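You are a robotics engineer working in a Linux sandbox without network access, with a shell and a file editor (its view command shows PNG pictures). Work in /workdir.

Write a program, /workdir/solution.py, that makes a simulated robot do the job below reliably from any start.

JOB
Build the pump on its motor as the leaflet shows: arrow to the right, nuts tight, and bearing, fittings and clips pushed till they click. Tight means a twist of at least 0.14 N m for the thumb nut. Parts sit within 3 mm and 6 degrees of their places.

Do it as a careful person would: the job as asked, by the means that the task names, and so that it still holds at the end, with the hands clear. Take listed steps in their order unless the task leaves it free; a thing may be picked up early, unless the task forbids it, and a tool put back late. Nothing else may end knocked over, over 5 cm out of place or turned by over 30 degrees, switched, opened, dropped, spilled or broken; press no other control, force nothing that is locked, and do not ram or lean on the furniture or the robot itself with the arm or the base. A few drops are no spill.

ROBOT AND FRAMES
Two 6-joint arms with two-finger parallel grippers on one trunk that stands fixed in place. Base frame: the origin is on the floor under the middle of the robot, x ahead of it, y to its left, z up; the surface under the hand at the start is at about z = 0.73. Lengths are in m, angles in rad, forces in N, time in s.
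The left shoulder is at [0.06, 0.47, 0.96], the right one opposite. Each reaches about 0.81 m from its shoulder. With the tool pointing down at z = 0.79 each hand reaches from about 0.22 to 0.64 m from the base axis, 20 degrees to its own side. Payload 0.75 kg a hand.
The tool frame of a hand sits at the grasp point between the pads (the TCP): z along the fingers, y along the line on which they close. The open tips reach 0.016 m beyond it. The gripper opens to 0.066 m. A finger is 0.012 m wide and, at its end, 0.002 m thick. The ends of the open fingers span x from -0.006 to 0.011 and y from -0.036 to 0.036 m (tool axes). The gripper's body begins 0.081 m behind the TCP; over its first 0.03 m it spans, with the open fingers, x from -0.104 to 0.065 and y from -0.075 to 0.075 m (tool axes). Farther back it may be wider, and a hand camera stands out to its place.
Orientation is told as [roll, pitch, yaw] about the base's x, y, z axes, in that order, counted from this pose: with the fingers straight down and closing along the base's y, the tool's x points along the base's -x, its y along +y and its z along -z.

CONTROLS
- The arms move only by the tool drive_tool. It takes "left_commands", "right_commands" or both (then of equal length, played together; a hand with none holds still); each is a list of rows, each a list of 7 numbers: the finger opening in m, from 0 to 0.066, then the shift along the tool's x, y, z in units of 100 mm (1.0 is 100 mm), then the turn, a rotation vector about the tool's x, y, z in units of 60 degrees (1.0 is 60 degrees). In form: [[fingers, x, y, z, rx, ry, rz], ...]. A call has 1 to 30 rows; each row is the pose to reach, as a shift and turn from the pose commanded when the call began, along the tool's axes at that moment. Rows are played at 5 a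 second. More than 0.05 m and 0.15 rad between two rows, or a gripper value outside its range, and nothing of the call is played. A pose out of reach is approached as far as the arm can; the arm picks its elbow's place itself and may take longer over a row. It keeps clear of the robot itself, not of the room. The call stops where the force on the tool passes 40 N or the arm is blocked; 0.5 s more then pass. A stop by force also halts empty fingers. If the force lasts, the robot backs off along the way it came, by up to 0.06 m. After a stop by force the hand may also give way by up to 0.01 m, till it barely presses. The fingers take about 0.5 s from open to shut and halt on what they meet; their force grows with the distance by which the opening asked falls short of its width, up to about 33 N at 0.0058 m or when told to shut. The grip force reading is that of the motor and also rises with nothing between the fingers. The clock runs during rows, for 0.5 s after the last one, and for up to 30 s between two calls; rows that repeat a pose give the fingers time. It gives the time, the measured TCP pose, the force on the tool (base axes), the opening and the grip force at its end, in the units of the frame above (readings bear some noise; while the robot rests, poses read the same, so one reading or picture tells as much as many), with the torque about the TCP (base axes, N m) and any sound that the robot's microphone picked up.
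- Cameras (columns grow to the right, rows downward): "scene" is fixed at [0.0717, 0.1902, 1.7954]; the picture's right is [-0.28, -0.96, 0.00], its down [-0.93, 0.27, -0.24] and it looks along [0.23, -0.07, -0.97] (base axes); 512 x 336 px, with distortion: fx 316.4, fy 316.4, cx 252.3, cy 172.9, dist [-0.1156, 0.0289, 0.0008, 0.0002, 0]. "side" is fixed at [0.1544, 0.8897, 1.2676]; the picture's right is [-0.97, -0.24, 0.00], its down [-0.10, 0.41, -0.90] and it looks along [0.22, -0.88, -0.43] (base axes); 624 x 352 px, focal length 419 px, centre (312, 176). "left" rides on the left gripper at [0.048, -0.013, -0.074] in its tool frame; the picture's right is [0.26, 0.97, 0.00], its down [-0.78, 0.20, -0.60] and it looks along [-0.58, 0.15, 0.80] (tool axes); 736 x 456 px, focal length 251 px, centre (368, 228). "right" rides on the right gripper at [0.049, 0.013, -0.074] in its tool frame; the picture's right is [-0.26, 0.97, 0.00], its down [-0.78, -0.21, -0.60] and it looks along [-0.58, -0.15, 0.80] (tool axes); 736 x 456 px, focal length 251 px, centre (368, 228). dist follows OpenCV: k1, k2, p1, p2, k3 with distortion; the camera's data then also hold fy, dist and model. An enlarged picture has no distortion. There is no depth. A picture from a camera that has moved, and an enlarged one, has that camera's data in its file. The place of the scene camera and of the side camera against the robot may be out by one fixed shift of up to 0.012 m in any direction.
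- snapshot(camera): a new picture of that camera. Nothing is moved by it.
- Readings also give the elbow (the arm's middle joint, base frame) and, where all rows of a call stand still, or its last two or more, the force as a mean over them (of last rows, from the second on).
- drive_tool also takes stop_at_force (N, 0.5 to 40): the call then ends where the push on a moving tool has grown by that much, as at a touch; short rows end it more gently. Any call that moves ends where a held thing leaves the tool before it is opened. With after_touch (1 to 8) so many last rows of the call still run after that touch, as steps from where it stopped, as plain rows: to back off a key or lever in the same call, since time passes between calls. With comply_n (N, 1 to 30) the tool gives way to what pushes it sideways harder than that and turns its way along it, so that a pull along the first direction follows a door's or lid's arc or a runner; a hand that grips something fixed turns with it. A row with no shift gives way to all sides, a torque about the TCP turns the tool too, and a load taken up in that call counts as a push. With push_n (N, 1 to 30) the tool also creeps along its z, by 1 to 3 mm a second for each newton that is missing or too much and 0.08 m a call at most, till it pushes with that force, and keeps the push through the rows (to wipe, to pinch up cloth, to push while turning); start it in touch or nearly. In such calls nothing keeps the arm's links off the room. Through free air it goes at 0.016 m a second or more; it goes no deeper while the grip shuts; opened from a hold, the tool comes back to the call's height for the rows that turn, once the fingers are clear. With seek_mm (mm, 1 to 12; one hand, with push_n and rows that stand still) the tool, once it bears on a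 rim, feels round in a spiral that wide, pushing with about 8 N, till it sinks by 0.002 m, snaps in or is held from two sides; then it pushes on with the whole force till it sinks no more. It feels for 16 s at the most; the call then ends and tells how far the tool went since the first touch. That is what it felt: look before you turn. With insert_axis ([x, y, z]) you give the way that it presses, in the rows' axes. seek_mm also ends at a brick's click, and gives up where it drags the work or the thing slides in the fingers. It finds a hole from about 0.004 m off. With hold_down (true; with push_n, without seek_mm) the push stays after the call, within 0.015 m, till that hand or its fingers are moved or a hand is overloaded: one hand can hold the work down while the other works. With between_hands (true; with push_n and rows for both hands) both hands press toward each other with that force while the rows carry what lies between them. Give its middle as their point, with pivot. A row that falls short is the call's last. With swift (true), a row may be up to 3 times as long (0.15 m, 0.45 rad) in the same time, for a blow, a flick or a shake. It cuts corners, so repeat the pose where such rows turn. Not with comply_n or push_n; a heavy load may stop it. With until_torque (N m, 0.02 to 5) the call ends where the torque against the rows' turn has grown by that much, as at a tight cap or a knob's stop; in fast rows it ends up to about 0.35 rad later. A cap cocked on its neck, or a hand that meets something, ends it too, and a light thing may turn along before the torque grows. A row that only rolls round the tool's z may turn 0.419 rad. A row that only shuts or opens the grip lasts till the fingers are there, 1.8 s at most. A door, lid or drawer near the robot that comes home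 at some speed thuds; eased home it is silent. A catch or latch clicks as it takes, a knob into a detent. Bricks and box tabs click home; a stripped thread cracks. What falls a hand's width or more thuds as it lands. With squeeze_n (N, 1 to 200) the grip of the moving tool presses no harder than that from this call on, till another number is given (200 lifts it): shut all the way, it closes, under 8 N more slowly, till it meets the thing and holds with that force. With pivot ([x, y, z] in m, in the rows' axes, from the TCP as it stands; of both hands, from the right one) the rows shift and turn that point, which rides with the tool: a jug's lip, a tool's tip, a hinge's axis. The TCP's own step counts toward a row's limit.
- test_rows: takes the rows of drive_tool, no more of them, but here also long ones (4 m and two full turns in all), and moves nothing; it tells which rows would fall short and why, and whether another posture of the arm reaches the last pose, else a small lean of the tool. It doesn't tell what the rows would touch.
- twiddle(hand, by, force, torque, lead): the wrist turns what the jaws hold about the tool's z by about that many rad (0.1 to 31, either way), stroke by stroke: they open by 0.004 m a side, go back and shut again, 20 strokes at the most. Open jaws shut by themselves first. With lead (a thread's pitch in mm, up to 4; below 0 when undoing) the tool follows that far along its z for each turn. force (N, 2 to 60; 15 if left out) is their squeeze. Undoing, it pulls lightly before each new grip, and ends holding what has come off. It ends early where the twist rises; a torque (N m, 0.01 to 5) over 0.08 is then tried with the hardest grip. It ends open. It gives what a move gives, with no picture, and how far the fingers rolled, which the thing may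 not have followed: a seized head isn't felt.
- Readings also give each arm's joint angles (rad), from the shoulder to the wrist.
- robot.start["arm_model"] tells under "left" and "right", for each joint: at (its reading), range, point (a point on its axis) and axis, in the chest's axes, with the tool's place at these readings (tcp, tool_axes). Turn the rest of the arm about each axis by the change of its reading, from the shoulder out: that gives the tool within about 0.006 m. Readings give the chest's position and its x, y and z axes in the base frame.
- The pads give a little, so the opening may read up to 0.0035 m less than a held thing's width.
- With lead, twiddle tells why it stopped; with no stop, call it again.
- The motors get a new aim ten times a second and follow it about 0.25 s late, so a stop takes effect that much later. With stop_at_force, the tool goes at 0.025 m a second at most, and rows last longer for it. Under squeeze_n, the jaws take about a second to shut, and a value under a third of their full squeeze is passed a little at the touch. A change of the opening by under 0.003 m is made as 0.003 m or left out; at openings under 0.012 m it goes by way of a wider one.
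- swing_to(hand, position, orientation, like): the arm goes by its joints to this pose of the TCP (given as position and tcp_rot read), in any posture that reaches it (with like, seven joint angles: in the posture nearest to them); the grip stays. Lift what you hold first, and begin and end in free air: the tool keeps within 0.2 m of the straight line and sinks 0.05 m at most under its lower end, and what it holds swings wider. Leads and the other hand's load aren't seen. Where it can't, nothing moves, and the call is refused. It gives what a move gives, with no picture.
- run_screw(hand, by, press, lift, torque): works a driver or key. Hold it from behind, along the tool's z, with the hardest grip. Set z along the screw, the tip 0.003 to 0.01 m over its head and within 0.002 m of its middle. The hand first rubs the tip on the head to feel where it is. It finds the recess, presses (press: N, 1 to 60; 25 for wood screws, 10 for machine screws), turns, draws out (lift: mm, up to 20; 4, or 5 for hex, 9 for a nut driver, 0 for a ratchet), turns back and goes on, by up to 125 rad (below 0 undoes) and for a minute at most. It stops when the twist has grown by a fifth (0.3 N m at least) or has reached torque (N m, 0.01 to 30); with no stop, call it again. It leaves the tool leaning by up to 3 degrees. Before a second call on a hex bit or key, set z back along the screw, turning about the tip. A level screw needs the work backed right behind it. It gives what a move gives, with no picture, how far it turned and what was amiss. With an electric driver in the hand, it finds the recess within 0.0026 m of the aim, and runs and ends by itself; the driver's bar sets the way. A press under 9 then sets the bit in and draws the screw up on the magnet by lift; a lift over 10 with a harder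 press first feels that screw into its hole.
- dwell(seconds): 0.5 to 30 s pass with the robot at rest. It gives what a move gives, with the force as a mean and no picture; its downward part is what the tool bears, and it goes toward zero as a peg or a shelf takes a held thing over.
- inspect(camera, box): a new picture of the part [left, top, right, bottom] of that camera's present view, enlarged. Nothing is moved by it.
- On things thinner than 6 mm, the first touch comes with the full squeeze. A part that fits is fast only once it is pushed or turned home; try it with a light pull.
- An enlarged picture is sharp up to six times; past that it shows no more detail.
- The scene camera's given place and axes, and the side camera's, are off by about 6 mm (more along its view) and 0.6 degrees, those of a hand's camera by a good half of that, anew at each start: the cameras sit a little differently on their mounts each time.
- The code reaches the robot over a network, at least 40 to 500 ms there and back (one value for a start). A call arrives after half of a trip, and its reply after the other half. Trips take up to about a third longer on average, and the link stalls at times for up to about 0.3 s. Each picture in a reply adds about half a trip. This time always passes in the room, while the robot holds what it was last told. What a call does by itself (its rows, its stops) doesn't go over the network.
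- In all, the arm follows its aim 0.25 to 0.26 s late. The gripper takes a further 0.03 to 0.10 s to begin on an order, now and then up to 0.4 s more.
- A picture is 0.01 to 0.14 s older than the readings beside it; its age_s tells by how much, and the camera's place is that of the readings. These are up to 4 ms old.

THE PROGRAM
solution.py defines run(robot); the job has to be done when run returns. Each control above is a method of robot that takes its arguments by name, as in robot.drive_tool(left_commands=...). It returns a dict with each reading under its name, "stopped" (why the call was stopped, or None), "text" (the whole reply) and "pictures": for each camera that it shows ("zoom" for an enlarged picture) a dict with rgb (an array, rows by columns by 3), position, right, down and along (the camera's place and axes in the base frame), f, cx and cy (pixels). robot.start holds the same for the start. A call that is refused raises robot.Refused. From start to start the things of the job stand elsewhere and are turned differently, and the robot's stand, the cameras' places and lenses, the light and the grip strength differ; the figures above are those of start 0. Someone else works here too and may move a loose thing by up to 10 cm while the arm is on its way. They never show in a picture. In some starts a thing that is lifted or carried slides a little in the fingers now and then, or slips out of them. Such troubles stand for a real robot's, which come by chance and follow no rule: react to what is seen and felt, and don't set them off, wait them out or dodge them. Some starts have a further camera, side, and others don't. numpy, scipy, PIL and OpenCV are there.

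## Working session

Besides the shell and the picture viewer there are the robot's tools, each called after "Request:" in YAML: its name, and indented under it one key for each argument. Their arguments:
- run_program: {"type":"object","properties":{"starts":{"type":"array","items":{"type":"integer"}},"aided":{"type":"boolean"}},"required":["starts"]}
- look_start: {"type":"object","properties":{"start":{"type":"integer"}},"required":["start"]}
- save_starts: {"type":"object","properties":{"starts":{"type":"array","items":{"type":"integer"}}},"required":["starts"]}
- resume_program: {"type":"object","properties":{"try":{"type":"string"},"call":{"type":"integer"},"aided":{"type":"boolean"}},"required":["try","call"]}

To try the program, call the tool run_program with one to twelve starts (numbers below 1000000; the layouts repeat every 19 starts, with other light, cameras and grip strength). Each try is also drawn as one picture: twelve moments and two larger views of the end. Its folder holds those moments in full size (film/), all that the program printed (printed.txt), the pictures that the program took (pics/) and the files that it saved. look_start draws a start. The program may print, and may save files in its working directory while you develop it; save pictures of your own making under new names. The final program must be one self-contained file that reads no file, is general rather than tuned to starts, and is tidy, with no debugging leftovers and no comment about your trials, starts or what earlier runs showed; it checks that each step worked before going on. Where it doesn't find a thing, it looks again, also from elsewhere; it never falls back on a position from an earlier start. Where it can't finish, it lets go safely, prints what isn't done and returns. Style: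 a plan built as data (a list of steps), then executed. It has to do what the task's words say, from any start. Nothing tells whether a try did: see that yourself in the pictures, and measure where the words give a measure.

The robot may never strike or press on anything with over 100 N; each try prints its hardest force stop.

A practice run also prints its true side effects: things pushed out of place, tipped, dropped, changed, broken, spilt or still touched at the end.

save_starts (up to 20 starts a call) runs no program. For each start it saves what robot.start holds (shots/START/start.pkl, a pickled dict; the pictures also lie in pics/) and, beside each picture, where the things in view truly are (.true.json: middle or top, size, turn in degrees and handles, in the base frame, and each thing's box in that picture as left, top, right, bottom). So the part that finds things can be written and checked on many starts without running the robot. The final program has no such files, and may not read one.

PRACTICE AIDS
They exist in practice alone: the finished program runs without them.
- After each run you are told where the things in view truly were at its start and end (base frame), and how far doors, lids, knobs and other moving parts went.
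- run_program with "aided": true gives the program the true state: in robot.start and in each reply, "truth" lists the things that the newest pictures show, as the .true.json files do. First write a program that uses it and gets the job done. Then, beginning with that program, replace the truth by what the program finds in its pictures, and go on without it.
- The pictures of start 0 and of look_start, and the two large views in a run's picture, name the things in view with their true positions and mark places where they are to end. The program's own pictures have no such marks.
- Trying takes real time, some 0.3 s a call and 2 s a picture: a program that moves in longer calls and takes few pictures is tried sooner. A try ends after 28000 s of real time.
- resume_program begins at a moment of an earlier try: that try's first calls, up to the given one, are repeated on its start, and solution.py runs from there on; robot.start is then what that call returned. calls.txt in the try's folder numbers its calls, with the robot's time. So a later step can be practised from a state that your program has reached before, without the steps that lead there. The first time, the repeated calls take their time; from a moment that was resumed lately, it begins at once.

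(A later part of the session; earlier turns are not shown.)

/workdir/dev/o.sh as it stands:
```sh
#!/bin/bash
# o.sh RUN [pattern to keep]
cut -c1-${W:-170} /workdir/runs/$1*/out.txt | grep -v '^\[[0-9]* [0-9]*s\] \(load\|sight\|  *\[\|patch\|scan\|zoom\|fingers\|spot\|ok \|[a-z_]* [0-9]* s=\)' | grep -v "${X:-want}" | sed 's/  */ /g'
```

```bash
cd /workdir; X='want\|mark\|BEND' W=230 dev/o.sh 043 | tail -42
```

```text
[322 30s] 5 None 0.0105 [-0.1 -0.1 0. ] [374.49 -1.06 892.34] [ 1.18 0.73 1.1 -0.65 1.27 1.55] 34 [([0.386, -0.005, 0.892], -106.0, 90)]
[323 31s] 6 None 0.0105 [ 0.4 0.2 -1.4] [374.59 -0.83 911.59] [ 1.18 0.71 1.07 -0.64 1.31 1.52] 34 [([0.386, -0.004, 0.91], -106.0, 90)]
[325 34s] 7 None 0.0105 [-0.3 0.9 -0.5] [374.33 -1.73 930.93] [ 1.18 0.69 1.04 -0.64 1.35 1.49] 44 [([0.386, -0.006, 0.93], -106.0, 90)]
[327 35s] 8 None 0.0105 [ 0.27 0.52 -1.14] [374.39 -1.72 931.55] [ 1.18 0.69 1.03 -0.64 1.35 1.49] 44 [([0.386, -0.005, 0.931], -106.0, 90)]
[329 37s] 9 None 0.0105 [ 1.8 3.5 -0.3] [382.33 -17.55 930.54] [ 1.13 0.67 1.06 -0.58 1.35 1.34] 36 [([0.393, -0.021, 0.929], -113.0, 94)]
[331 39s] 10 None 0.0105 [ 1.3 4.1 -0.2] [387.37 -36.89 925.23] [ 1.09 0.65 1.09 -0.53 1.35 1.19] 30 [([0.398, -0.039, 0.923], -115.0, 98)]
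[333 41s] 11 None 0.0105 [2.7 3.9 0. ] [392.95 -54.64 921.99] [ 1.05 0.63 1.12 -0.48 1.35 1.03] 31 [([0.404, -0.057, 0.919], -116.0, 102)]
[335 43s] 12 None 0.0105 [2.3 3.3 0. ] [395.78 -73.35 917.84] [ 1.01 0.61 1.16 -0.42 1.36 0.88] 41 [([0.407, -0.075, 0.915], -117.0, 107)]
[337 45s] 13 None 0.0105 [ 2.1 3. -1.1] [398.76 -90.51 915.57] [ 0.97 0.59 1.19 -0.37 1.36 0.73] 44 [([0.409, -0.092, 0.911], -117.0, 112)]
[339 47s] 14 None 0.0105 [ 1.1 2.4 -1.2] [ 400.17 -107.41 912.16] [ 0.93 0.57 1.23 -0.31 1.36 0.57] 49 [([0.41, -0.108, 0.908], -116.0, 116)]
[341 50s] 15 None 0.0105 [ 1.1 2.9 -0.9] [ 400.98 -124.68 910.39] [ 0.89 0.55 1.26 -0.26 1.36 0.42] 57 [([0.41, -0.124, 0.905], -115.0, 121)]
[343 52s] 16 None 0.0105 [ 1.9 2.5 -0.7] [ 401.89 -140.68 908.67] [ 0.85 0.53 1.29 -0.21 1.36 0.27] 59 [([0.411, -0.139, 0.903], -114.0, 125)]
[345 54s] 17 None 0.0105 [ 1.8 1.6 -0.2] [ 400.95 -155.78 909.36] [ 0.81 0.5 1.33 -0.15 1.36 0.11] 71 [([0.409, -0.154, 0.903], -113.0, 129)]
[347 56s] 18 None 0.0105 [2.4 2.3 0. ] [ 398.47 -169.01 907.16] [ 0.77 0.49 1.37 -0.1 1.36 -0.04] 79 [([0.406, -0.166, 0.901], -111.0, 132)]
[349 57s] 19 None 0.0105 [ 1.9 1.8 -0.4] [ 399.16 -183.8 907.32] [ 0.73 0.47 1.4 -0.05 1.36 -0.19] 81 [([0.405, -0.181, 0.9], -110.0, 133)]
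[351 59s] 20 None 0.0105 [2.8 2.5 0.3] [ 395.63 -196.44 906.78] [ 0.69 0.44 1.44 0.01 1.36 -0.35] 84 [([0.402, -0.192, 0.9], -108.0, 133)]
[353 61s] 21 None 0.0105 [ 2. 1.8 -1. ] [ 395.58 -209.42 908.04] [ 0.64 0.42 1.47 0.06 1.36 -0.5 ] 88 [([0.4, -0.205, 0.901], -107.0, 133)]
[355 63s] 22 None 0.0105 [2.2 2.5 0.1] [ 392.83 -219.79 908.45] [ 0.61 0.4 1.51 0.11 1.36 -0.65] 99 [([0.396, -0.214, 0.902], -105.0, 131)]
[357 65s] 23 None 0.0105 [ 2.5 0.9 -1.4] [ 390.09 -231.01 909.45] [ 0.56 0.38 1.54 0.17 1.37 -0.81] 107 [([0.393, -0.225, 0.903], -104.0, 128)]
[359 67s] 24 None 0.0105 [ 1.3 0.9 -0.3] [ 387.84 -240.89 910.01] [ 0.52 0.36 1.58 0.22 1.37 -0.96] 136 [([0.39, -0.234, 0.905], -102.0, 124)]
[361 70s] 25 None 0.0105 [1.9 1.2 0.7] [ 385.37 -250.13 911.35] [ 0.48 0.34 1.61 0.27 1.37 -1.11] 152 [([0.387, -0.243, 0.906], -100.0, 120)]
[363 72s] 26 None 0.0105 [ 2.4 1.1 -0.2] [ 383.76 -258.12 913.45] [ 0.44 0.32 1.65 0.33 1.37 -1.26] 163 [([0.384, -0.25, 0.908], -98.0, 115)]
[365 74s] 27 None 0.0105 [2.9 0.8 0.9] [ 380.37 -265.84 914.48] [ 0.39 0.29 1.69 0.39 1.37 -1.42] 158 [([0.38, -0.258, 0.911], -95.0, 110)]
[367 76s] 28 None 0.0105 [ 1.1 0.9 -0.6] [ 377.53 -271.72 917.51] [ 0.36 0.27 1.72 0.43 1.37 -1.57] 161 [([0.377, -0.264, 0.914], -88.0, 106)]
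[369 78s] 29 None 0.0105 [ 1.3 1.5 -0.7] [ 375.96 -278.23 920.21] [ 0.32 0.25 1.76 0.49 1.37 -1.72] 156 [([0.375, -0.269, 0.918], -77.0, 101)]
[371 80s] 30 None 0.0105 [ 1.9 0.8 -0.6] [ 374.74 -283.13 923.71] [ 0.28 0.23 1.79 0.54 1.37 -1.88] 153 [([0.373, -0.274, 0.922], -47.0, 97)]
[373 82s] 31 None 0.0105 [ 2. 0.7 -0.1] [ 374.22 -289.32 927.61] [ 0.23 0.21 1.83 0.59 1.37 -2.03] 154 [([0.372, -0.28, 0.926], 2.0, 93)]
[375 84s] 32 None 0.0105 [ 2.2 0.4 -0.1] [ 372.93 -293.72 931.95] [ 0.19 0.18 1.87 0.65 1.37 -2.19] 152 [([0.37, -0.285, 0.931], 32.0, 90)]
[377 86s] 33 None 0.0105 [ 2.36 0.59 -0.27] [ 372.39 -293.3 931.79] [ 0.19 0.18 1.87 0.65 1.37 -2.19] 152 [([0.37, -0.285, 0.931], 32.0, 90)]
[379 88s] 34 None 0.0105 [0.3 0.5 0.4] [ 373.5 -293.97 912.99] [ 0.19 0.22 1.89 0.66 1.33 -2.23] 146 [([0.371, -0.285, 0.912], 31.0, 90)]
[381 89s] 35 None 0.0105 [ 0. -0.1 -0.1] [ 373.53 -293.56 894.66] [ 0.19 0.25 1.92 0.67 1.28 -2.26] 137 [([0.371, -0.285, 0.893], 32.0, 90)]
[383 91s] 36 None 0.0105 [-0.3 -0.6 0.7] [ 372.92 -293.56 876.76] [ 0.19 0.28 1.94 0.68 1.24 -2.29] 132 [([0.371, -0.285, 0.875], 32.0, 90)]
[385 93s] 37 None 0.0105 [0.7 0.1 0.3] [ 373.37 -293.11 858.88] [ 0.19 0.32 1.95 0.69 1.2 -2.33] 71 [([0.371, -0.285, 0.857], 32.0, 90)]
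[387 95s] 38 None 0.0105 [ 0.3 -0.1 0.7] [ 374.89 -293.04 839.57] [ 0.19 0.37 1.96 0.71 1.15 -2.37] 61 [([0.372, -0.285, 0.838], 31.0, 90)]
[389 96s] 39 None 0.0105 [0.3 0.2 0.6] [ 373.22 -294.26 821.7 ] [ 0.19 0.41 1.97 0.72 1.11 -2.4 ] 54 [([0.371, -0.286, 0.82], 30.0, 90)]
[391 98s] 40 None 0.0105 [ 0.2 -0.7 0.1] [ 373.96 -293.63 803.47] [ 0.19 0.45 1.98 0.74 1.07 -2.44] 45 [([0.372, -0.285, 0.802], 31.0, 90)]
[393 100s] 41 None 0.0105 [ 0.4 0.8 -0.2] [ 373.5 -293.78 785.25] [ 0.19 0.5 1.98 0.75 1.04 -2.48] 39 [([0.371, -0.285, 0.784], 31.0, 90)]
[395 102s] 42 None 0.0105 [-2.5 -0.9 0.9] [ 373.27 -294.34 766.72] [ 0.19 0.55 1.98 0.77 1. -2.51] 34 [([0.371, -0.286, 0.766], 30.0, 90)]
[397 104s] 43 None 0.0105 [-1.49 -0.3 0.96] [ 373.64 -294.43 766.54] [ 0.19 0.55 1.98 0.77 1. -2.51] 33 [([0.371, -0.286, 0.766], 30.0, 90)]
[399 105s] 44 None 0.0105 [-1.19 -0.23 0.8 ] [ 374.05 -294.35 766.67] [ 0.19 0.55 1.98 0.77 1. -2.51] 34 [([0.371, -0.286, 0.766], 30.0, 90)]
[401 107s] 45 None 0.0105 [-0.76 0.06 0.76] [ 373.67 -294.42 765.99] [ 0.19 0.55 1.98 0.77 1. -2.51] 33 [([0.372, -0.286, 0.766], 30.0, 90)]
[403 109s] 46 None 0.0105 [-0.3 0.1 0. ] [ 373.67 -294.42 765.99] [ 0.19 0.55 1.98 0.77 1. -2.51] 33 [([0.372, -0.286, 0.766], 30.0, 90)]
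```

```bash
cd /workdir; ls; ls src dev; wc -l src/*; cat src/a_head.py src/b_geom.py
```

```text
__pycache__
dev
pics
runs
shots
solution.py
src
start0
dev:
__pycache__
base0.py
build.sh
cal0.pkl
cal3.pkl
cart.pkl
ed.py
env.py
finger.pkl
hook.py
m.png
m2.png
mont.py
motors.pkl
o.sh
o1.txt
o2.txt
side.pkl
t1.py
t10.py
t11.py
t12.py
t13.py
t14.py
t15.py
t16.py
t17.py
t18.py
t19.py
t2.py
t20.py
t21.py
t22.py
t23.py
t24.py
t25.py
t26.py
t26b.py
t26c.py
t27.py
t28.py
t3.py
t30.py
t31.py
t32.py
t33.py
t34.py
t35.py
t36.py
t37.py
t38.py
t39.py
t4.py
t40.py
t41.py
t42.py
t43.py
t44.py
t45.py
t46.py
t47.py
t48.py
t49.py
t5.py
t50.py
t51.py
t52.py
t6.py
t7.py
t8.py
t9.py
x_a.py
x_f.py
x_pick.py
x_survey.py
x_t.py

src:
a_head.py
b_geom.py
c_shape.py
d_view.py
e_models.py
f_kin.py
f_parts.py
g_arm.py
h_sight.py
i_bench.py
j_route.py
k_work.py
l_join.py
m_screw.py
n_plan.py
    30 src/a_head.py
    92 src/b_geom.py
   147 src/c_shape.py
   192 src/d_view.py
   107 src/e_models.py
    64 src/f_kin.py
   142 src/f_parts.py
   252 src/g_arm.py
   133 src/h_sight.py
   206 src/i_bench.py
   176 src/j_route.py
   199 src/k_work.py
   254 src/l_join.py
   111 src/m_screw.py
    34 src/n_plan.py
  2139 total
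"""Builds the quad pump on its motor.

The arms' readings are too rough for the fits of the job, so every grasp and every joint is
steered by sight: edge models of the parts are fitted to the hand cameras' pictures.
"""
import itertools

import cv2
import numpy as np
from scipy.spatial import ConvexHull, cKDTree
from scipy.spatial.transform import Rotation

MM = 0.001
DEG = np.pi / 180
X, Y, Z = np.eye(3)
HANDS = ("left", "right")
TABLE = 0.73
MOTOR_FOOT = TABLE + 0.002


class Setback(Exception):
    """Something didn't go as meant; the step may be tried again."""

    weight = 1


class Impasse(Setback):
    """A setback that trying again will hardly mend."""

    weight = 3
# ---------------------------------------------------------------- frames


def unit(v):
    v = np.asarray(v, float)
    return v / np.maximum(np.linalg.norm(v, axis=-1, keepdims=True), 1e-12)


def norm(v):
    return float(np.linalg.norm(v))


def wrap(angle):
    return (angle + np.pi) % (2 * np.pi) - np.pi


def rot(vector):
    return cv2.Rodrigues(np.asarray(vector, float))[0]


def rotvec(matrix):
    return Rotation.from_matrix(matrix[:3, :3]).as_rotvec()


def frame(rotation=None, origin=(0, 0, 0)):
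    pose = np.eye(4)
    if rotation is not None:
        pose[:3, :3] = rotation[:3, :3]
    pose[:3, 3] = origin
    return pose


def shift(x=0.0, y=0.0, z=0.0):
    return frame(None, (x, y, z))


def turn(vector):
    return frame(rot(vector))


def inv(pose):
    return frame(pose[:3, :3].T, -pose[:3, :3].T @ pose[:3, 3])


def apply(pose, points):
    return np.asarray(points, float) @ pose[:3, :3].T + pose[:3, 3]


def moved(pose, step):
    """The pose shifted by step[:3] and turned about its origin by step[3:], in the outer axes."""
    step = np.concatenate([step, np.zeros(6 - len(step))])
    return frame(rot(step[3:]) @ pose[:3, :3], pose[:3, 3] + step[:3])


def gap(pose, start):
    """The step that moves start to pose."""
    return np.concatenate([pose[:3, 3] - start[:3, 3], rotvec(pose[:3, :3] @ start[:3, :3].T)])


def blend(start, end, share):
    return moved(start, share * gap(end, start))


def align(a, b):
    """The smallest turn that takes direction a to direction b."""
    axis = np.cross(a, b)
    if norm(axis) < 1e-9 and np.dot(a, b) < 0:
        return rot(np.pi * unit(np.cross(a, X if abs(a[0]) < 0.9 * norm(a) else Y)))
    return rot(unit(axis) * np.arctan2(norm(axis), np.dot(a, b)))


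def angle_between(a, b):
    return float(np.arctan2(norm(np.cross(a, b)), np.dot(a, b)))


def heading(v):
    return float(np.arctan2(v[1], v[0]))


def cross_matrix(v):
    return np.array([[0, -v[2], v[1]], [v[2], 0, -v[0]], [-v[1], v[0], 0]])


def spread(shifts, turns, axes=None, lever=None):
    """Covariance of a step, from deviations along the given axes; the turns act through a lever."""
    sigma = np.concatenate([np.broadcast_to(shifts, 3), np.broadcast_to(turns, 3)])
    root = np.diag(sigma)
    if axes is not None:
        root = np.kron(np.eye(2), axes[:3, :3]) @ root
    if lever is not None:
        root[:3] -= cross_matrix(lever) @ root[3:]
    return root @ root.T
```

```bash
cd /workdir; cat src/g_arm.py src/j_route.py
```

```text
# ---------------------------------------------------------------- moving an arm

FRICTION_BAND = np.array([4.5, 2.0, 7.0, 2.5, 3.0, 6.5]) * 1e-3
REST_SCATTER = np.array([1.5, 2.0, 2.0, 3.0, 3.0, 3.0]) * 1e-3
STIFFNESS = np.array([88.0, 220.0, 220.0, 55.0, 100.0, 45.0])
ROW_SHIFT, ROW_TURN = 0.045, 0.135


class Friction:
    """A Kalman filter over what keeps the joints short of their aims: the offset of the commanded pose,
    a drifting rest, each joint's friction, the shoulder's friction under load, and weights that sag."""

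    COMMAND, DRIFT, BAND, LOAD = slice(0, 6), slice(6, 12), slice(12, 19), 22

    def __init__(self, linkage, joints):
        self.linkage = linkage
        self.state = np.concatenate([np.zeros(12), FRICTION_BAND, [0.27, 0.5, 0.76, 0.05, 0]])
        self.cov = np.diag([*[0] * 6, *REST_SCATTER, *0.2 * FRICTION_BAND, 0.05, 0.2, 0.2, 0.06, 0]) ** 2
        self.bounds = np.outer((0.4, 1.7), self.state[self.BAND])
        self.lose_command(joints)

    def reset(self, index, value, deviation):
        self.state[index], self.cov[index], self.cov[:, index] = value, 0, 0
        index = np.arange(len(self.state))[index]
        self.cov[index, index] = np.square(deviation)

    def lose_command(self, joints):
        self.anchor = self.linkage.forward(joints)[0][:3, 3]
        self.reset(self.COMMAND, 0, [0.006] * 3 + [0.015] * 3)

    def doubt(self):
        """Makes the next rest count for more."""
        self.cov[self.DRIFT, self.DRIFT] += np.diag(1.3 * REST_SCATTER) ** 2

    def bear(self, mass):
        self.reset(self.LOAD, mass, 0.5 * mass)

    def rows(self, joints, way):
        tool, points, axes = self.linkage.forward(joints)
        weights = 9.81 * np.array([(np.cross(place - points, Z) * axes).sum(axis=1) * (np.arange(6) < last)
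                                   for place, last in ((points[2], 2), (points[4], 3), (tool[:3, 3], 6))]).T
        weights /= STIFFNESS[:, None]
        lever = np.eye(6)
        lever[:3, 3:] = -cross_matrix(tool[:3, 3] - self.anchor)
        command = np.linalg.pinv(self.linkage.jacobian(joints), 0.005) @ lever
        loaded = way * np.eye(6)[1] * abs(weights[1] @ (0.8, 1.0, 0.5 + self.state[self.LOAD]))
        return np.column_stack([-command, np.eye(6), np.eye(6) * way, loaded, weights, weights[:, 2]])

    def offset(self, joints, way=0):
        return self.rows(joints, way) @ self.state

    def learn(self, joints, miss, travel, way, distance):
        """Takes in a rest: `travel` is how far each joint has gone since it last turned round."""
        self.cov[self.DRIFT, self.DRIFT] += np.diag(REST_SCATTER * min(0.2 + 2 * distance, 1)) ** 2
        sliding = (np.abs(way) == 1) & (travel * way > 0.002)
        rows = self.rows(joints, np.where(np.abs(travel) > 0.002, np.sign(travel), way))
        doubt = rows @ self.cov @ rows.T + np.diag(REST_SCATTER ** 2 * np.where(sliding, 1, 4))
        miss = miss - rows @ self.state
        gain = self.cov @ rows.T @ np.linalg.inv(doubt)
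        self.state += gain @ miss
        self.cov -= gain @ rows @ self.cov
        self.state[self.BAND] = np.clip(self.state[self.BAND], *self.bounds)


class Errors:
    """A Kalman filter over what the readings miss: each arm's joint offsets, play and tool mount, and
    the motor's pose."""

    PLAY = np.array([2.5, 1.5, 1.5, 2.0, 2.0, 2.0]) * 1e-3
    MOTOR = slice(36, 42)

    def __init__(self):
        arm = [0.015, 0.007, 0.007, 0.06, 0.06, 0.06, *self.PLAY, *[0.001] * 3, *[0.005] * 3]
        self.cov = np.diag(arm + arm + [0.1, 0.1, 0.001, 0.002, 0.002, 0.04]) ** 2
        self.state, self.motor_guess = np.zeros(42), shift(0.45, 0, MOTOR_FOOT)

    def block(self, side, k):
        first = 18 * HANDS.index(side) + 6 * k
        return slice(first, first + 6)

    def joints(self, side):
        return self.state[self.block(side, 0)] + self.state[self.block(side, 1)]

    def mount(self, side):
        return moved(np.eye(4), self.state[self.block(side, 2)])

    def motor(self):
        return moved(self.motor_guess, self.state[self.MOTOR])

    def loosen(self, side, travel):
        """After a move the play seen before it says less."""
        play, kept = self.block(side, 1), 0.9 * np.exp(-np.abs(travel) / 0.06)
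        self.state[play] *= kept
        self.cov[play] *= kept[:, None]
        self.cov[:, play] *= kept
        self.cov[play, play] += np.diag((1 - kept ** 2) * self.PLAY ** 2)

    def slope(self, arm, point, on_motor):
        """How each error would seem to move a thing at that point, as the arm's camera sees it."""
        tool, slope, lever = arm.tool(), np.zeros((6, 42)), np.eye(6)
        lever[:3, 3:] = -cross_matrix(point - tool[:3, 3])
        slope[:, self.block(arm.side, 0)] = slope[:, self.block(arm.side, 1)] = arm.linkage.jacobian(arm.posture())
        slope[:, self.block(arm.side, 2)] = np.kron(np.eye(2), tool[:3, :3])
        slope = -lever @ slope
        if on_motor:
            slope[:, self.MOTOR] = np.eye(6)
            slope[:3, 39:] = -cross_matrix(point - self.motor()[:3, 3])
        return slope

    def update(self, slope, prior_cov, step, cov):
        """Takes in a fit that moved by `step` from its prior and left the covariance `cov`."""
        gain = self.cov @ slope.T @ np.linalg.inv(prior_cov)
        change = gain @ step
        self.state += change
        self.cov += np.diag((0.04 * change) ** 2) - gain @ (prior_cov - cov) @ gain.T


class Arm:
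    """One arm, driven by its joints. `errors` holds what sight has shown to be wrong in its readings."""

    def __init__(self, robot, side, errors):
        self.robot, self.side, self.errors = robot, side, errors
        self.linkage = Linkage(robot.start["arm_model"][side], robot.start["chest position"])
        self.outward, self.clicks, self.jaws = np.sign(self.linkage.shoulder[1]), 0, WIDEST
        self.read(robot.start)
        self.friction = Friction(self.linkage, self.joints)
        self.aim = self.joints + self.friction.offset(self.joints)
        self.picture = View(robot.start["pictures"][side])
        self.camera = inv(self.linkage.forward(self.joints)[0]) @ self.picture.pose
        self.held = None

    def read(self, reply):
        def get(name):
            return reply[f"{self.side}_{name}"]
        self.joints, self.opening = np.array(get("joint angles"))[JOINTS], get("opening")
        self.force = np.array(reply.get(f"{self.side}_mean force") or get("wrist_force"))
        self.torque, self.reply = np.array(get("torque")), reply
        self.clicks += "snap" in str(reply.get("heard"))

    def posture(self):
        return self.joints + self.errors.joints(self.side)

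    def tool_at(self, posture):
        return self.linkage.forward(posture)[0] @ self.errors.mount(self.side)

    def tool(self):
        return self.tool_at(self.posture())

    def posture_for(self, tool):
        return self.linkage.solve(tool @ inv(self.errors.mount(self.side)))

    def send(self, aims, jaws=None, **options):
        """Plays the joint aims, one a row; tells why the robot stopped, if it did."""
        jaws = np.broadcast_to(self.jaws if jaws is None else jaws, len(aims))
        before = self.joints
        for first in range(0, len(aims), 30):
            origin = inv(self.linkage.forward(self.aim)[0])
            steps = [origin @ self.linkage.forward(aim)[0] for aim in aims[first:first + 30]]
            rows = [[float(v) for v in (width, *step[:3, 3] * 10, *rotvec(step) / (60 * DEG))]
                    for width, step in zip(jaws[first:], steps)]
            self.read(self.robot.drive_tool(**{f"{self.side}_commands": rows}, **options))
            self.aim, self.jaws = aims[first + len(rows) - 1], rows[-1][0]
            if self.reply["stopped"]:
                self.lose_aim()
                break
        self.errors.loosen(self.side, self.joints - before)
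        return self.reply["stopped"]

    def lose_aim(self):
        """After a stop the robot aims at about where the arm is."""
        self.friction.lose_command(self.joints)
        self.aim = self.joints + self.friction.offset(self.joints)

    def spaced(self, aims):
        """The aims, with rows put between those that lie too far apart."""
        rows = [self.aim]
        for aim in aims:
            start, count = rows[-1], 0
            while True:
                count += 1
                part = [start + (aim - start) * k / count for k in range(count + 1)]
                poses = [self.linkage.forward(q)[0] for q in part]
                steps = [gap(b, a) for a, b in zip(poses, poses[1:])]
                if all(norm(s[:3]) < ROW_SHIFT and norm(s[3:]) < ROW_TURN for s in steps):
                    break
            rows += part[1:]
        return rows[1:]

    def follow(self, postures, free=True, settle=3, **options):
        """Goes through the postures, each joint led by its friction, and comes to rest at the last."""
        if np.isnan(postures).any():
            raise Setback("out of reach")
        before, shown = self.joints, self.errors.joints(self.side)
        goals = np.array(postures) - shown
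        aims, way, turned = [], np.zeros(6), before
        for step, goal in zip(np.diff([before, *goals], axis=0), goals):
            turned = np.where(way * step < 0, goal - step, turned)
            way = np.clip(np.where(way * step < 0, 0, way) + step / 0.001, -1, 1)
            aims.append(goal + self.friction.offset(goal, way))
        rows = self.spaced(aims + aims[-1:] * settle + [goals[-1] + self.friction.offset(goals[-1])])
        stopped = self.send(rows, **options)
        trace_move(self, goals[-1], before, way)
        if free and not stopped:
            self.friction.learn(self.joints, aims[-1] - self.joints, self.joints - turned, way,
                                norm(self.joints - before))
        return stopped

    def line(self, start, end, pace):
        """Postures on the straight way between two tool poses, `pace` metres apart."""
        step = gap(end, start)
        count = int(np.ceil(max(norm(step[:3]), 0.2 * norm(step[3:]), 1e-9) / pace))
        postures = self.posture_for(np.array([blend(start, end, (k + 1) / count) for k in range(count)]))
        if np.isnan(postures).any():
            raise Setback("out of reach")
        return postures

    def glide(self, tool, pace=0.008, **options):
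        return self.follow(self.line(self.tool(), tool, pace), **options)

    def press(self, force, point, tool=None, shares=(0.4, 0.7, 1, 1, 1), **options):
        """Leans on a point with that force: each joint aims beyond its place by what the force bends it back."""
        posture = self.posture() if tool is None else self.posture_for(tool)
        if np.isnan(posture).any():
            raise Setback("out of reach")
        moment = np.cross(point - self.tool_at(posture)[:3, 3], force)
        bend = self.linkage.jacobian(posture).T @ np.append(force, moment) / STIFFNESS
        rest = posture - self.errors.joints(self.side)
        aims = [rest + share * bend + self.friction.offset(rest, np.clip(share * bend / 0.003, -1, 1))
                for share in shares]
        return self.send(self.spaced(aims), **options)

    def ease(self):
        """Takes any push off the hand, where it stands."""
        rest = self.joints + self.friction.offset(self.joints)
        if np.abs(rest - self.aim).max() > 0.008:
            self.send(self.spaced([(rest + self.aim) / 2, rest, rest]))

    def grip(self, width, **options):
        return self.send([self.aim] * 3, np.clip(width, 0, WIDEST), **options)

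    def look(self, points=None, margin=0.01, most=5.0):
        """A picture of the hand's camera, enlarged round the points; its pose is in the tool's frame."""
        if points is None:
            return View(self.robot.snapshot(camera=self.side)["pictures"][self.side], self.camera)
        pixels, depth = self.picture.placed(self.tool() @ self.camera).project(points)
        size = self.picture.size
        pad = (margin * self.picture.f / depth)[:, None]
        low, high = np.clip((pixels - pad).min(axis=0), 0, size), np.clip((pixels + pad).max(axis=0), 0, size)
        half = size / 2 * np.clip(((high - low) / size).max(), 1 / most, 1)
        middle = np.clip((low + high) / 2, half, size - half)
        window = [int(round(v)) for v in (*(middle - half), *(middle + half))]
        return View(self.robot.inspect(camera=self.side, box=window)["pictures"]["zoom"], self.camera)
# ---------------------------------------------------------------- choosing grasps and ways

RELAY_COST = 2.0
HEADROOM = 0.015
RELAY_SPOTS = [(0.29, 0.0), (0.25, 0.1), (0.25, -0.1), (0.36, 0.28), (0.36, -0.28)]


def penalty(value, good, bad):
    """Nothing from `good` on, one at `bad`, and endless beyond it."""
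    share = np.maximum((good - value) / (good - bad), 0)
    return np.where(share <= 1, share ** 2, np.inf)


def discomfort(arm, tools):
    """How ill each tool pose suits the arm; endless where it can't take it."""
    angles, limits = arm.posture_for(tools), arm.linkage.limits
    room = (np.minimum(angles - limits[:, 0], limits[:, 1] - angles) * (1, 4, 4, 1, 1.5, 1)).min(axis=-1)
    return (2 * penalty(arm.linkage.slack(tools), 0.04, 0.005) + penalty(room, 0.45, 0.12)
            + penalty(angles[..., 4], 0.6, 0.25) + np.nan_to_num(0.2 * angles[..., 3] ** 2 + 0.02 * angles[..., 5] ** 2))


def cheapest(costs):
    return tuple(int(k) for k in np.unravel_index(costs.argmin(), costs.shape))


def raised(pose, height):
    return shift(z=height) @ pose


def within_reach(arm, tool):
    """The pose, drawn level toward the shoulder if the arm needs that."""
    for _ in range(60):
        if arm.linkage.slack(tool) > 0.015:
            break
        tool = moved(tool, unit((arm.linkage.shoulder - tool[:3, 3]) * (1, 1, 0)) * 0.01)
    return tool


class Place:
    """Placements of a part, each with its symmetric twins, and what every arm's grasps cost at them."""

    def __init__(self, bench, arms, kind, poses, lift, play, things=None, grasps=None, final=False):
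        self.bench, self.arms, self.grasps, self.play, self.things = bench, arms, grasps or kind.grasps, play, things
        self.poses, self.clouds = np.array(poses)[:, None] @ spins(kind.folds), {}
        self.tools = self.poses[None] @ np.array([inv(grasp.pose) for grasp in self.grasps])[:, None, None]
        usable = self.tools[..., 2, 2] < 0.05
        tools = self.tools[usable]
        widths = np.broadcast_to(np.array([g.width + play for g in self.grasps])[:, None, None], usable.shape)[usable]
        lowest = (tools[:, 2, 3] - TABLE + (tools[:, 2, :3] @ PALM.vertices().T).min(axis=1) - PALM_MARGIN,
                  tools[:, 2, 3] - TABLE + (tools[:, 2, :3] @ fingers(0).vertices().T).min(axis=1)
                  - widths / 2 * np.abs(tools[:, 2, 1]))
        cost = (penalty(lowest[0], 0.02, 0.002) + penalty(lowest[1], 0.003, 0.001)
                + (np.arctan2(-tools[:, 2, 0], -tools[:, 2, 2]) - 0.35) ** 2 + tools[:, 2, 1] ** 2)
        usable[usable], tools, cost = np.isfinite(cost), tools[np.isfinite(cost)], cost[np.isfinite(cost)]
        self.cost = np.full((len(arms), *usable.shape), np.inf)
        for costs, arm in zip(self.cost, arms):
            costs[usable] = cost + np.maximum(discomfort(arm, tools), 0.5 * discomfort(arm, shift(*lift) @ tools))
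        if final:
            self.cost += np.array([grasp.clumsy for grasp in self.grasps])[:, None, None]
        self.best, self.checked = self.cost.min(axis=3), set()

    def twin(self, stance):
        return int(self.cost[stance].argmin())

    def confirm(self, stance):
        """Adds the cost of nearby obstacles to the best twin of (arm, grasp, placement); true if that was known."""
        (a, g, m), s = stance, self.twin(stance)
        if (*stance, s) in self.checked:
            return True
        without = self.things[m] if self.things else None
        if without not in self.clouds:
            self.clouds[without] = self.bench.obstacles(without)
        width = self.grasps[g].width
        room = min(self.bench.clearance(self.arms[a], self.tools[g, m, s], opening, self.clouds[without])
                   for opening in {min(width + self.play, WIDEST), width - 0.002 * (self.play > 0)})
        self.cost[a, g, m, s] += 2 * penalty(room, 0.005, -0.0015 if self.arms[a].held else 0.0003)
        self.best[stance] = self.cost[stance].min()
        self.checked.add((*stance, s))
        return False

    def choice(self):
        """The arm, the grasp and the part's pose at the cheapest stance of all, if there is one."""
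        while np.isfinite(self.best.min()):
            stance = cheapest(self.best + np.array([grasp.cost for grasp in self.grasps])[:, None])
            if self.confirm(stance):
                return self.arms[stance[0]], self.grasps[stance[1]], self.poses[stance[2], self.twin(stance)]
        return None


class Leg:
    """One carry: which arm takes which thing by which grasp, and where it sets it down."""

    def __init__(self, source, start, target, end, cost):
        self.arm, self.grasp = source.arms[start[0]], source.grasps[start[1]]
        self.thing, self.cost, self.target = source.things[start[2]], cost, target
        self.pick = source.tools[(*start[1:], source.twin(start))]
        self.pose = target.poses[end[2], target.twin(end)]


def first_leg(source, seat, relays=None):
    """The first carry of the cheapest way from the source to the seat, with up to two rests on the table."""
    grip = np.array([grasp.cost for grasp in source.grasps])[:, None]
    while True:
        onward = [seat.best + grip]
        for _ in range(2 if relays else 0):
            resting = (relays.best + onward[-1].min(axis=2, keepdims=True)).min(axis=(0, 1)) + RELAY_COST
            onward.append(relays.best + resting + grip)
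        totals = [source.best + costs.min(axis=2, keepdims=True) for costs in onward]
        rests = int(np.argmin([total.min() for total in totals]))
        if not np.isfinite(totals[rests].min()):
            return None
        stances = [(source, cheapest(totals[rests]))]
        for left in range(rests, -1, -1):
            a, g, _ = stances[-1][1]
            m = int(onward[left][a, g].argmin())
            stances.append((relays if left else seat, (a, g, m)))
            if left:
                stances.append((relays, (*cheapest(relays.best[..., m] + onward[left - 1].min(axis=2)), m)))
        if all([place.confirm(stance) for place, stance in stances]):
            return Leg(*stances[0], *stances[1], totals[rests].min())


def relay_poses(bench, kind):
    """Resting poses on free spots of the table, no nearer to its edge than things were found."""
    spots = GRID[54:300:7, 220:-220:7, :2].reshape(-1, 2)
    spots = spots[spots[:, 0] > bench.nearest + 0.02]
    room = cKDTree(bench.obstacles()[:, :2]).query(spots)[0] - kind.radius
    costs = [np.linalg.norm(spots - wanted, axis=1) + 0.2 * penalty(room, 0.05, 0.008) for wanted in RELAY_SPOTS]
    return [shift(*spots[cost.argmin()], TABLE) @ yaw @ rest
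            for cost in costs for rest in kind.rests for yaw in kind.yaws(rest)]


def travel(bench, arm, goal):
    """Takes the hand to the pose: straight up, across over whatever is in the way, and straight down."""
    start, obstacles = arm.tool(), bench.obstacles()
    hand = fingers(arm.opening).add(PALM)
    if arm.held:
        hand.add(arm.held.kind.shape, arm.held.pose)
    hand = hand.vertices()

    def probe(posture):
        tool = arm.tool_at(posture)
        return posture, apply(tool, hand), bench.clearance(arm, tool, arm.opening, obstacles, arm.held)

    def between(a, b):
        stride, least = np.linalg.norm(a[1] - b[1], axis=1).max(), min(a[2], b[2])
        if stride < 0.008 or least < 0 or a[2] + b[2] - stride > 2 * HEADROOM:
            return least
        middle = probe((a[0] + b[0]) / 2)
        return min(between(a, middle), between(middle, b))

    def room(postures):
        probes = [probe(posture) for posture in postures]
        return min(between(a, b) for a, b in zip(probes, probes[1:]))

    def over(tool, level):
        height = level - apply(tool, hand)[:, 2].min()
        return within_reach(arm, raised(tool, height)) if height > 0 else tool
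    ends, ways = [arm.posture(), arm.posture_for(goal)], []
    if np.isnan(ends).any():
        raise Setback("out of reach")
    tightest = [min(probe(end)[2], HEADROOM) for end in ends]
    for level in (0, 0.79, 0.85, 0.925, 1.0, 1.06):
        try:
            up, down = ([end, *arm.line(tool, over(tool, level), 0.02)] for end, tool in zip(ends, (start, goal)))
        except Setback:
            continue
        spare = [room(part) - min(least, 0.5 * least) + 0.001 for part, least in zip((up, down), tightest)]
        ways.append((min(*spare, 0.5 * (room([up[-1], down[-1]]) - HEADROOM)), [*up[1:], up[-1], down[-1], *down[::-1]]))
        if ways[-1][0] >= 0:
            break
    spare, way = max(ways, key=lambda way: way[0], default=(-1, None))
    if spare < -0.005:
        raise Setback(f"no free way for the {arm.side} arm")
    if arm.follow(way):
        raise Setback(f"the {arm.side} arm was stopped on its way")
```

```bash
cd /workdir; cat src/k_work.py src/n_plan.py
```

```text
# ---------------------------------------------------------------- looking round, picking up and putting down

PICK_PLAY, RELEASE_PLAY = 0.010, 0.005
HOVER = 0.06
MOTOR_LOOKS = [(0, 0.45, 0.3), (0.6, 0.4, 0.24), (-0.6, 0.4, 0.24), (0, 0.75, 0.23), (1.2, 0.2, 0.24), (0, 0.45, 0.22)]
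TABLE_LOOKS = [(0.42, 0.1, 0.3), (0.3, 0.12, 0), (0.3, 0.42, 0), (0.42, 0.42, 0.3)]


class Workshop:
    """The two arms, their eyes and the table, with the moves that all steps share."""

    def __init__(self, robot):
        self.robot, self.errors = robot, Errors()
        self.arms = [Arm(robot, side, self.errors) for side in HANDS]
        self.eyes = Eyes(self.errors)
        self.bench = Bench(self.eyes)
        self.chance = np.random.default_rng(0)

    def parked(self, arm):
        return norm(arm.tool()[:3, 3] - PARKED[arm.side]) < 0.04

    def park(self, arm):
        if not self.parked(arm):
            travel(self.bench, arm, frame(FINGERS_DOWN, PARKED[arm.side]))

    def go(self, arm, tool):
        self.park(self.arms[arm is self.arms[0]])
        travel(self.bench, arm, within_reach(arm, tool))

    def look_at(self, arm, point, yaw=0.0, lean=0.45, distance=0.22):
        """Brings the hand's camera to bear on the point, turned by `yaw` from the way the shoulder sees it."""
        axes = leaning(heading(point - arm.linkage.shoulder) + yaw * arm.outward, lean)
        ray = axes @ arm.camera[:3, :3] @ unit([0, -0.42, 1])
        self.go(arm, frame(axes, point - ray * distance - axes @ arm.camera[:3, 3]))

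    def calibrate(self):
        """Finds the fingers, the motor and the leaflet, and with them the errors of both arms."""
        for arm in self.arms:
            self.park(arm)
            self.eyes.find_fingers(arm)
            arm.grip(WIDEST)
        for arm, y in itertools.product(self.arms, (0.05, 0.16, -0.04)):
            self.go(arm, frame(FINGERS_DOWN, (0.37, y * arm.outward, 1.06)))
            found = self.eyes.spot_motor(arm)
            if found is not None:
                break
        else:
            raise Setback("the motor can't be found")
        self.errors.motor_guess = shift(*found[:2, 3], MOTOR_FOOT)
        glances = []
        for arm in self.arms:
            good = 0
            for look in MOTOR_LOOKS * 2:
                if good < len(MOTOR_LOOKS):
                    self.look_at(arm, apply(self.errors.motor(), 0.08 * Z), *look)
                    good += self.eyes.see_pump(arm, rough=good < 2).good
            if good < 3:
                raise Setback(f"the {arm.side} camera can't make out the motor")
            for y in (-0.05, 0.15):
                self.go(arm, frame(leaning(-0.26 * arm.outward, 0.7), (0.44, found[1, 3] + y * arm.outward, 1.04)))
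                glances.append(self.bench.glance(arm))
        self.bench.find_leaflet(glances)

    def survey(self, wanted=None):
        """Looks over the table, from other places each time, or just till it finds a thing of the wanted kind."""
        for arm in sorted(self.arms, key=lambda arm: abs(arm.tool()[1, 3])):
            for x, y, lean in TABLE_LOOKS:
                stray = self.chance.uniform(-1, 1, 3) * (0.06, 0.1, 0.5) * (wanted is not None)
                self.go(arm, frame(leaning(stray[2] - 0.26 * arm.outward, lean),
                                   (x + stray[0], y * arm.outward + stray[1], 1.04)))
                self.bench.scan(arm)
                if any(thing.kind is wanted for thing in self.bench.things):
                    return
        if wanted is None:
            self.bench.nearest = min([self.bench.nearest, *(thing.middle()[0] for thing in self.bench.things)])

    def choose(self, kind, seats, lift):
        """The next carry for a part of this kind on its way to one of the seats."""
        if not any(thing.kind is kind for thing in self.bench.things):
            self.survey(kind)
        things = [thing for thing in self.bench.things if thing.kind is kind]
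        if not things:
            raise Impasse(f"no {kind.name} can be found")
        poses = [kind.settled(thing.pose, self.bench.ground(thing.middle())) for thing in things]
        source = Place(self.bench, self.arms, kind, poses, HOVER * Z, PICK_PLAY, things)
        seat = Place(self.bench, self.arms, kind, seats, lift, RELEASE_PLAY, final=True)
        leg = first_leg(source, seat)
        if leg is None or leg.cost > RELAY_COST:
            relays = Place(self.bench, self.arms, kind, relay_poses(self.bench, kind), HOVER * Z, PICK_PLAY)
            leg = first_leg(source, seat, relays)
        if leg is None:
            raise Setback(f"there is no way to take the {kind.name}")
        leg.final = leg.target is seat
        log("LEG", kind.name, leg.arm.side, round(leg.grasp.lean / DEG), leg.final, round(leg.cost, 2),
            leg.thing.middle() * 1000, leg.pose[:3, 3] * 1000)
        return leg

    def pick(self, leg):
        arm, thing, kind = leg.arm, leg.thing, leg.thing.kind
        self.go(arm, raised(leg.pick, HOVER))
        arm.grip(leg.grasp.width + PICK_PLAY)
        self.bench.scan(arm, around=thing.middle(), radius=0.15)
        if thing not in self.bench.things:
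            raise Setback(f"the {kind.name} has been moved")
        hold = inv(kind.settled(thing.pose, self.bench.ground(thing.middle()))) @ leg.pick
        self.bench.see(arm, thing)
        if self.bench.clearance(arm, thing.pose @ hold, arm.opening, self.bench.obstacles(thing)) < -0.002:
            raise Setback(f"something is in the way of the {kind.name}")
        for height in (0.025, 0, 0, 0):
            arm.glide(raised(thing.pose @ hold, height))
            self.bench.see(arm, thing, 0.002)
            miss = apply(inv(arm.tool()) @ thing.pose @ hold, TIP) - TIP
            log("   miss", miss * 1000)
            if np.all(np.abs(miss) < (0.0015, 0.002, 0.0012)):
                break
        if np.any(np.abs(miss) > 0.004):
            raise Setback(f"the fingers don't get round the {kind.name}")
        pose = kind.twin(inv(arm.tool()) @ thing.pose, leg.grasp.pose)
        arm.grip(leg.grasp.width - kind.squash if kind.squash else 0)
        log("   grip", arm.opening, arm.reply[arm.side + "_finger_force"])
        self.bench.things.remove(thing)
        arm.held = Thing(kind, shift(y=-miss[1]) @ pose, leg.grasp.width)
        arm.friction.bear(kind.mass)
        arm.glide(raised(arm.tool(), 0.04))
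        if not self.eyes.see_load(arm):
            raise Setback(f"the {kind.name} can't be made out in the fingers")
        log("   held", gap(arm.held.pose, pose) * KK, gap(arm.held.pose, leg.grasp.pose) * KK)

    def let_go(self, arm, play=RELEASE_PLAY):
        arm.grip(arm.held.width + play)
        held, arm.held = arm.held, None
        arm.friction.bear(0)
        return Thing(held.kind, arm.tool() @ held.pose)

    def put_down(self, arm, pose):
        self.go(arm, raised(pose @ inv(arm.held.pose), 0.03))
        self.eyes.see_load(arm)
        arm.glide(raised(pose @ inv(arm.held.pose), -0.0005), 0.005, free=False)
        self.bench.enter(self.let_go(arm, PICK_PLAY))
        arm.glide(raised(arm.tool(), HOVER))

    def holder(self):
        return next((arm for arm in self.arms if arm.held), None)

    def stance(self, arm, poses, lift, play):
        """The best of the poses for the held part, turned as suits the hand; None if none will do."""
        choice = Place(self.bench, [arm], arm.held.kind, poses, lift, play, grasps=[arm.held]).choice()
        return None if choice is None else choice[2]

    def set_aside(self, arm):
        pose = self.stance(arm, relay_poses(self.bench, arm.held.kind), HOVER * Z, PICK_PLAY)
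        if pose is None:
            raise Setback(f"the {arm.held.kind.name} can't be put down")
        self.put_down(arm, pose)

    def fetch(self, kind, seats, lift):
        """Gets a part into a hand in a grasp that suits a seat on the motor; gives that hand and that seat."""
        for _ in range(5):
            if not self.holder():
                leg = self.choose(kind, self.errors.motor() @ seats, lift)
                self.pick(leg)
                if not leg.final:
                    self.put_down(leg.arm, leg.pose)
                    continue
            arm = self.holder()
            pose = self.stance(arm, self.errors.motor() @ seats, lift, RELEASE_PLAY)
            if pose is not None:
                return arm, inv(self.errors.motor()) @ pose
            self.set_aside(arm)
        raise Setback(f"the {kind.name} doesn't come to hand the right way")

    def regain(self):
        """After a setback: takes any push off the hands, and looks below one that has lost its part."""
        for arm in self.arms:
            arm.ease()
            if arm.held and arm.opening < 0.6 * arm.held.width:
                self.let_go(arm)
                self.look_at(arm, np.append(arm.tool()[:2, 3], TABLE), lean=0.1, distance=0.33)
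                self.bench.scan(arm)

    def persist(self, action, remedy=None, patience=10):
        """Repeats the action till it goes through."""
        last = None
        while patience > 0:
            try:
                if last:
                    (remedy or self.regain)()
                return action()
            except (Setback, self.robot.Refused) as trouble:
                last, patience = trouble, patience - getattr(trouble, "weight", 1)
                setback(self, trouble)
        raise Setback(str(last))

    def stand_down(self):
        """Puts down what a hand still holds and takes both hands out of the way."""
        if self.holder():
            self.set_aside(self.holder())
        for arm in self.arms:
            self.park(arm)
# ---------------------------------------------------------------- the plan

PLAN = [
    Step("bearing", BEARING, Clicking, None, (0, 0, 90), 11, 0.8),
    Step("bearing housing", HOUSING, Joint, None, (0, 0, 90), 77, 1.1),
    Step("diaphragm", DIAPHRAGM, Draping, None, (0, 0, 105), 55, 1.1),
    Step("valve plate", VALVE_PLATE, Joint, None, (0, 0, 116), 51, 1.1),
    *(Step(f"cartridge {k + 1}", CARTRIDGE, Joint, "valve plate", (*bore, 4), 8, 0.9)
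      for k, bore in enumerate(BORES[[0, 1, 3, 2]])),
    Step("cover", COVER, Joint, None, (0, 0, 128), 39, 1.1, rot(-90 * DEG * Z)),
    *(Step(f"thumb nut {k + 1}", NUT, Turning, None, (*STUDS[stud], 158), 9, 0.8)
      for k, stud in enumerate((0, 2, 1, 3))),
    *(Step(f"fitting {k + 1}", FITTING, Clicking, "cover", (30 * s, 0, 15), 10, 0.7, align(Z, s * X), (0, 30))
      for k, s in enumerate((1, -1))),
    *(Step(f"clip {k + 1}", CLIP, Clicking, "cover", (40 * s, 0, 6), 13, 0.5, rot(90 * DEG * Z))
      for k, s in enumerate((1, -1))),
]


def run(robot):
    shop, waiting = Workshop(robot), list(PLAN)
    try:
        shop.persist(shop.calibrate)
        shop.persist(shop.survey)
        while waiting:
            joint = waiting[0].joint(shop, waiting[0])
            shop.persist(joint.work, joint.recover)
            print(f"Fitted: {waiting.pop(0).name}")
    except Setback as trouble:
        print(f"Stopped, as {trouble}. Not done: {', '.join(step.name for step in waiting)}")
    try:
        shop.persist(shop.stand_down, patience=3)
    except Setback as trouble:
        print(f"The hands aren't clear, as {trouble}")
```

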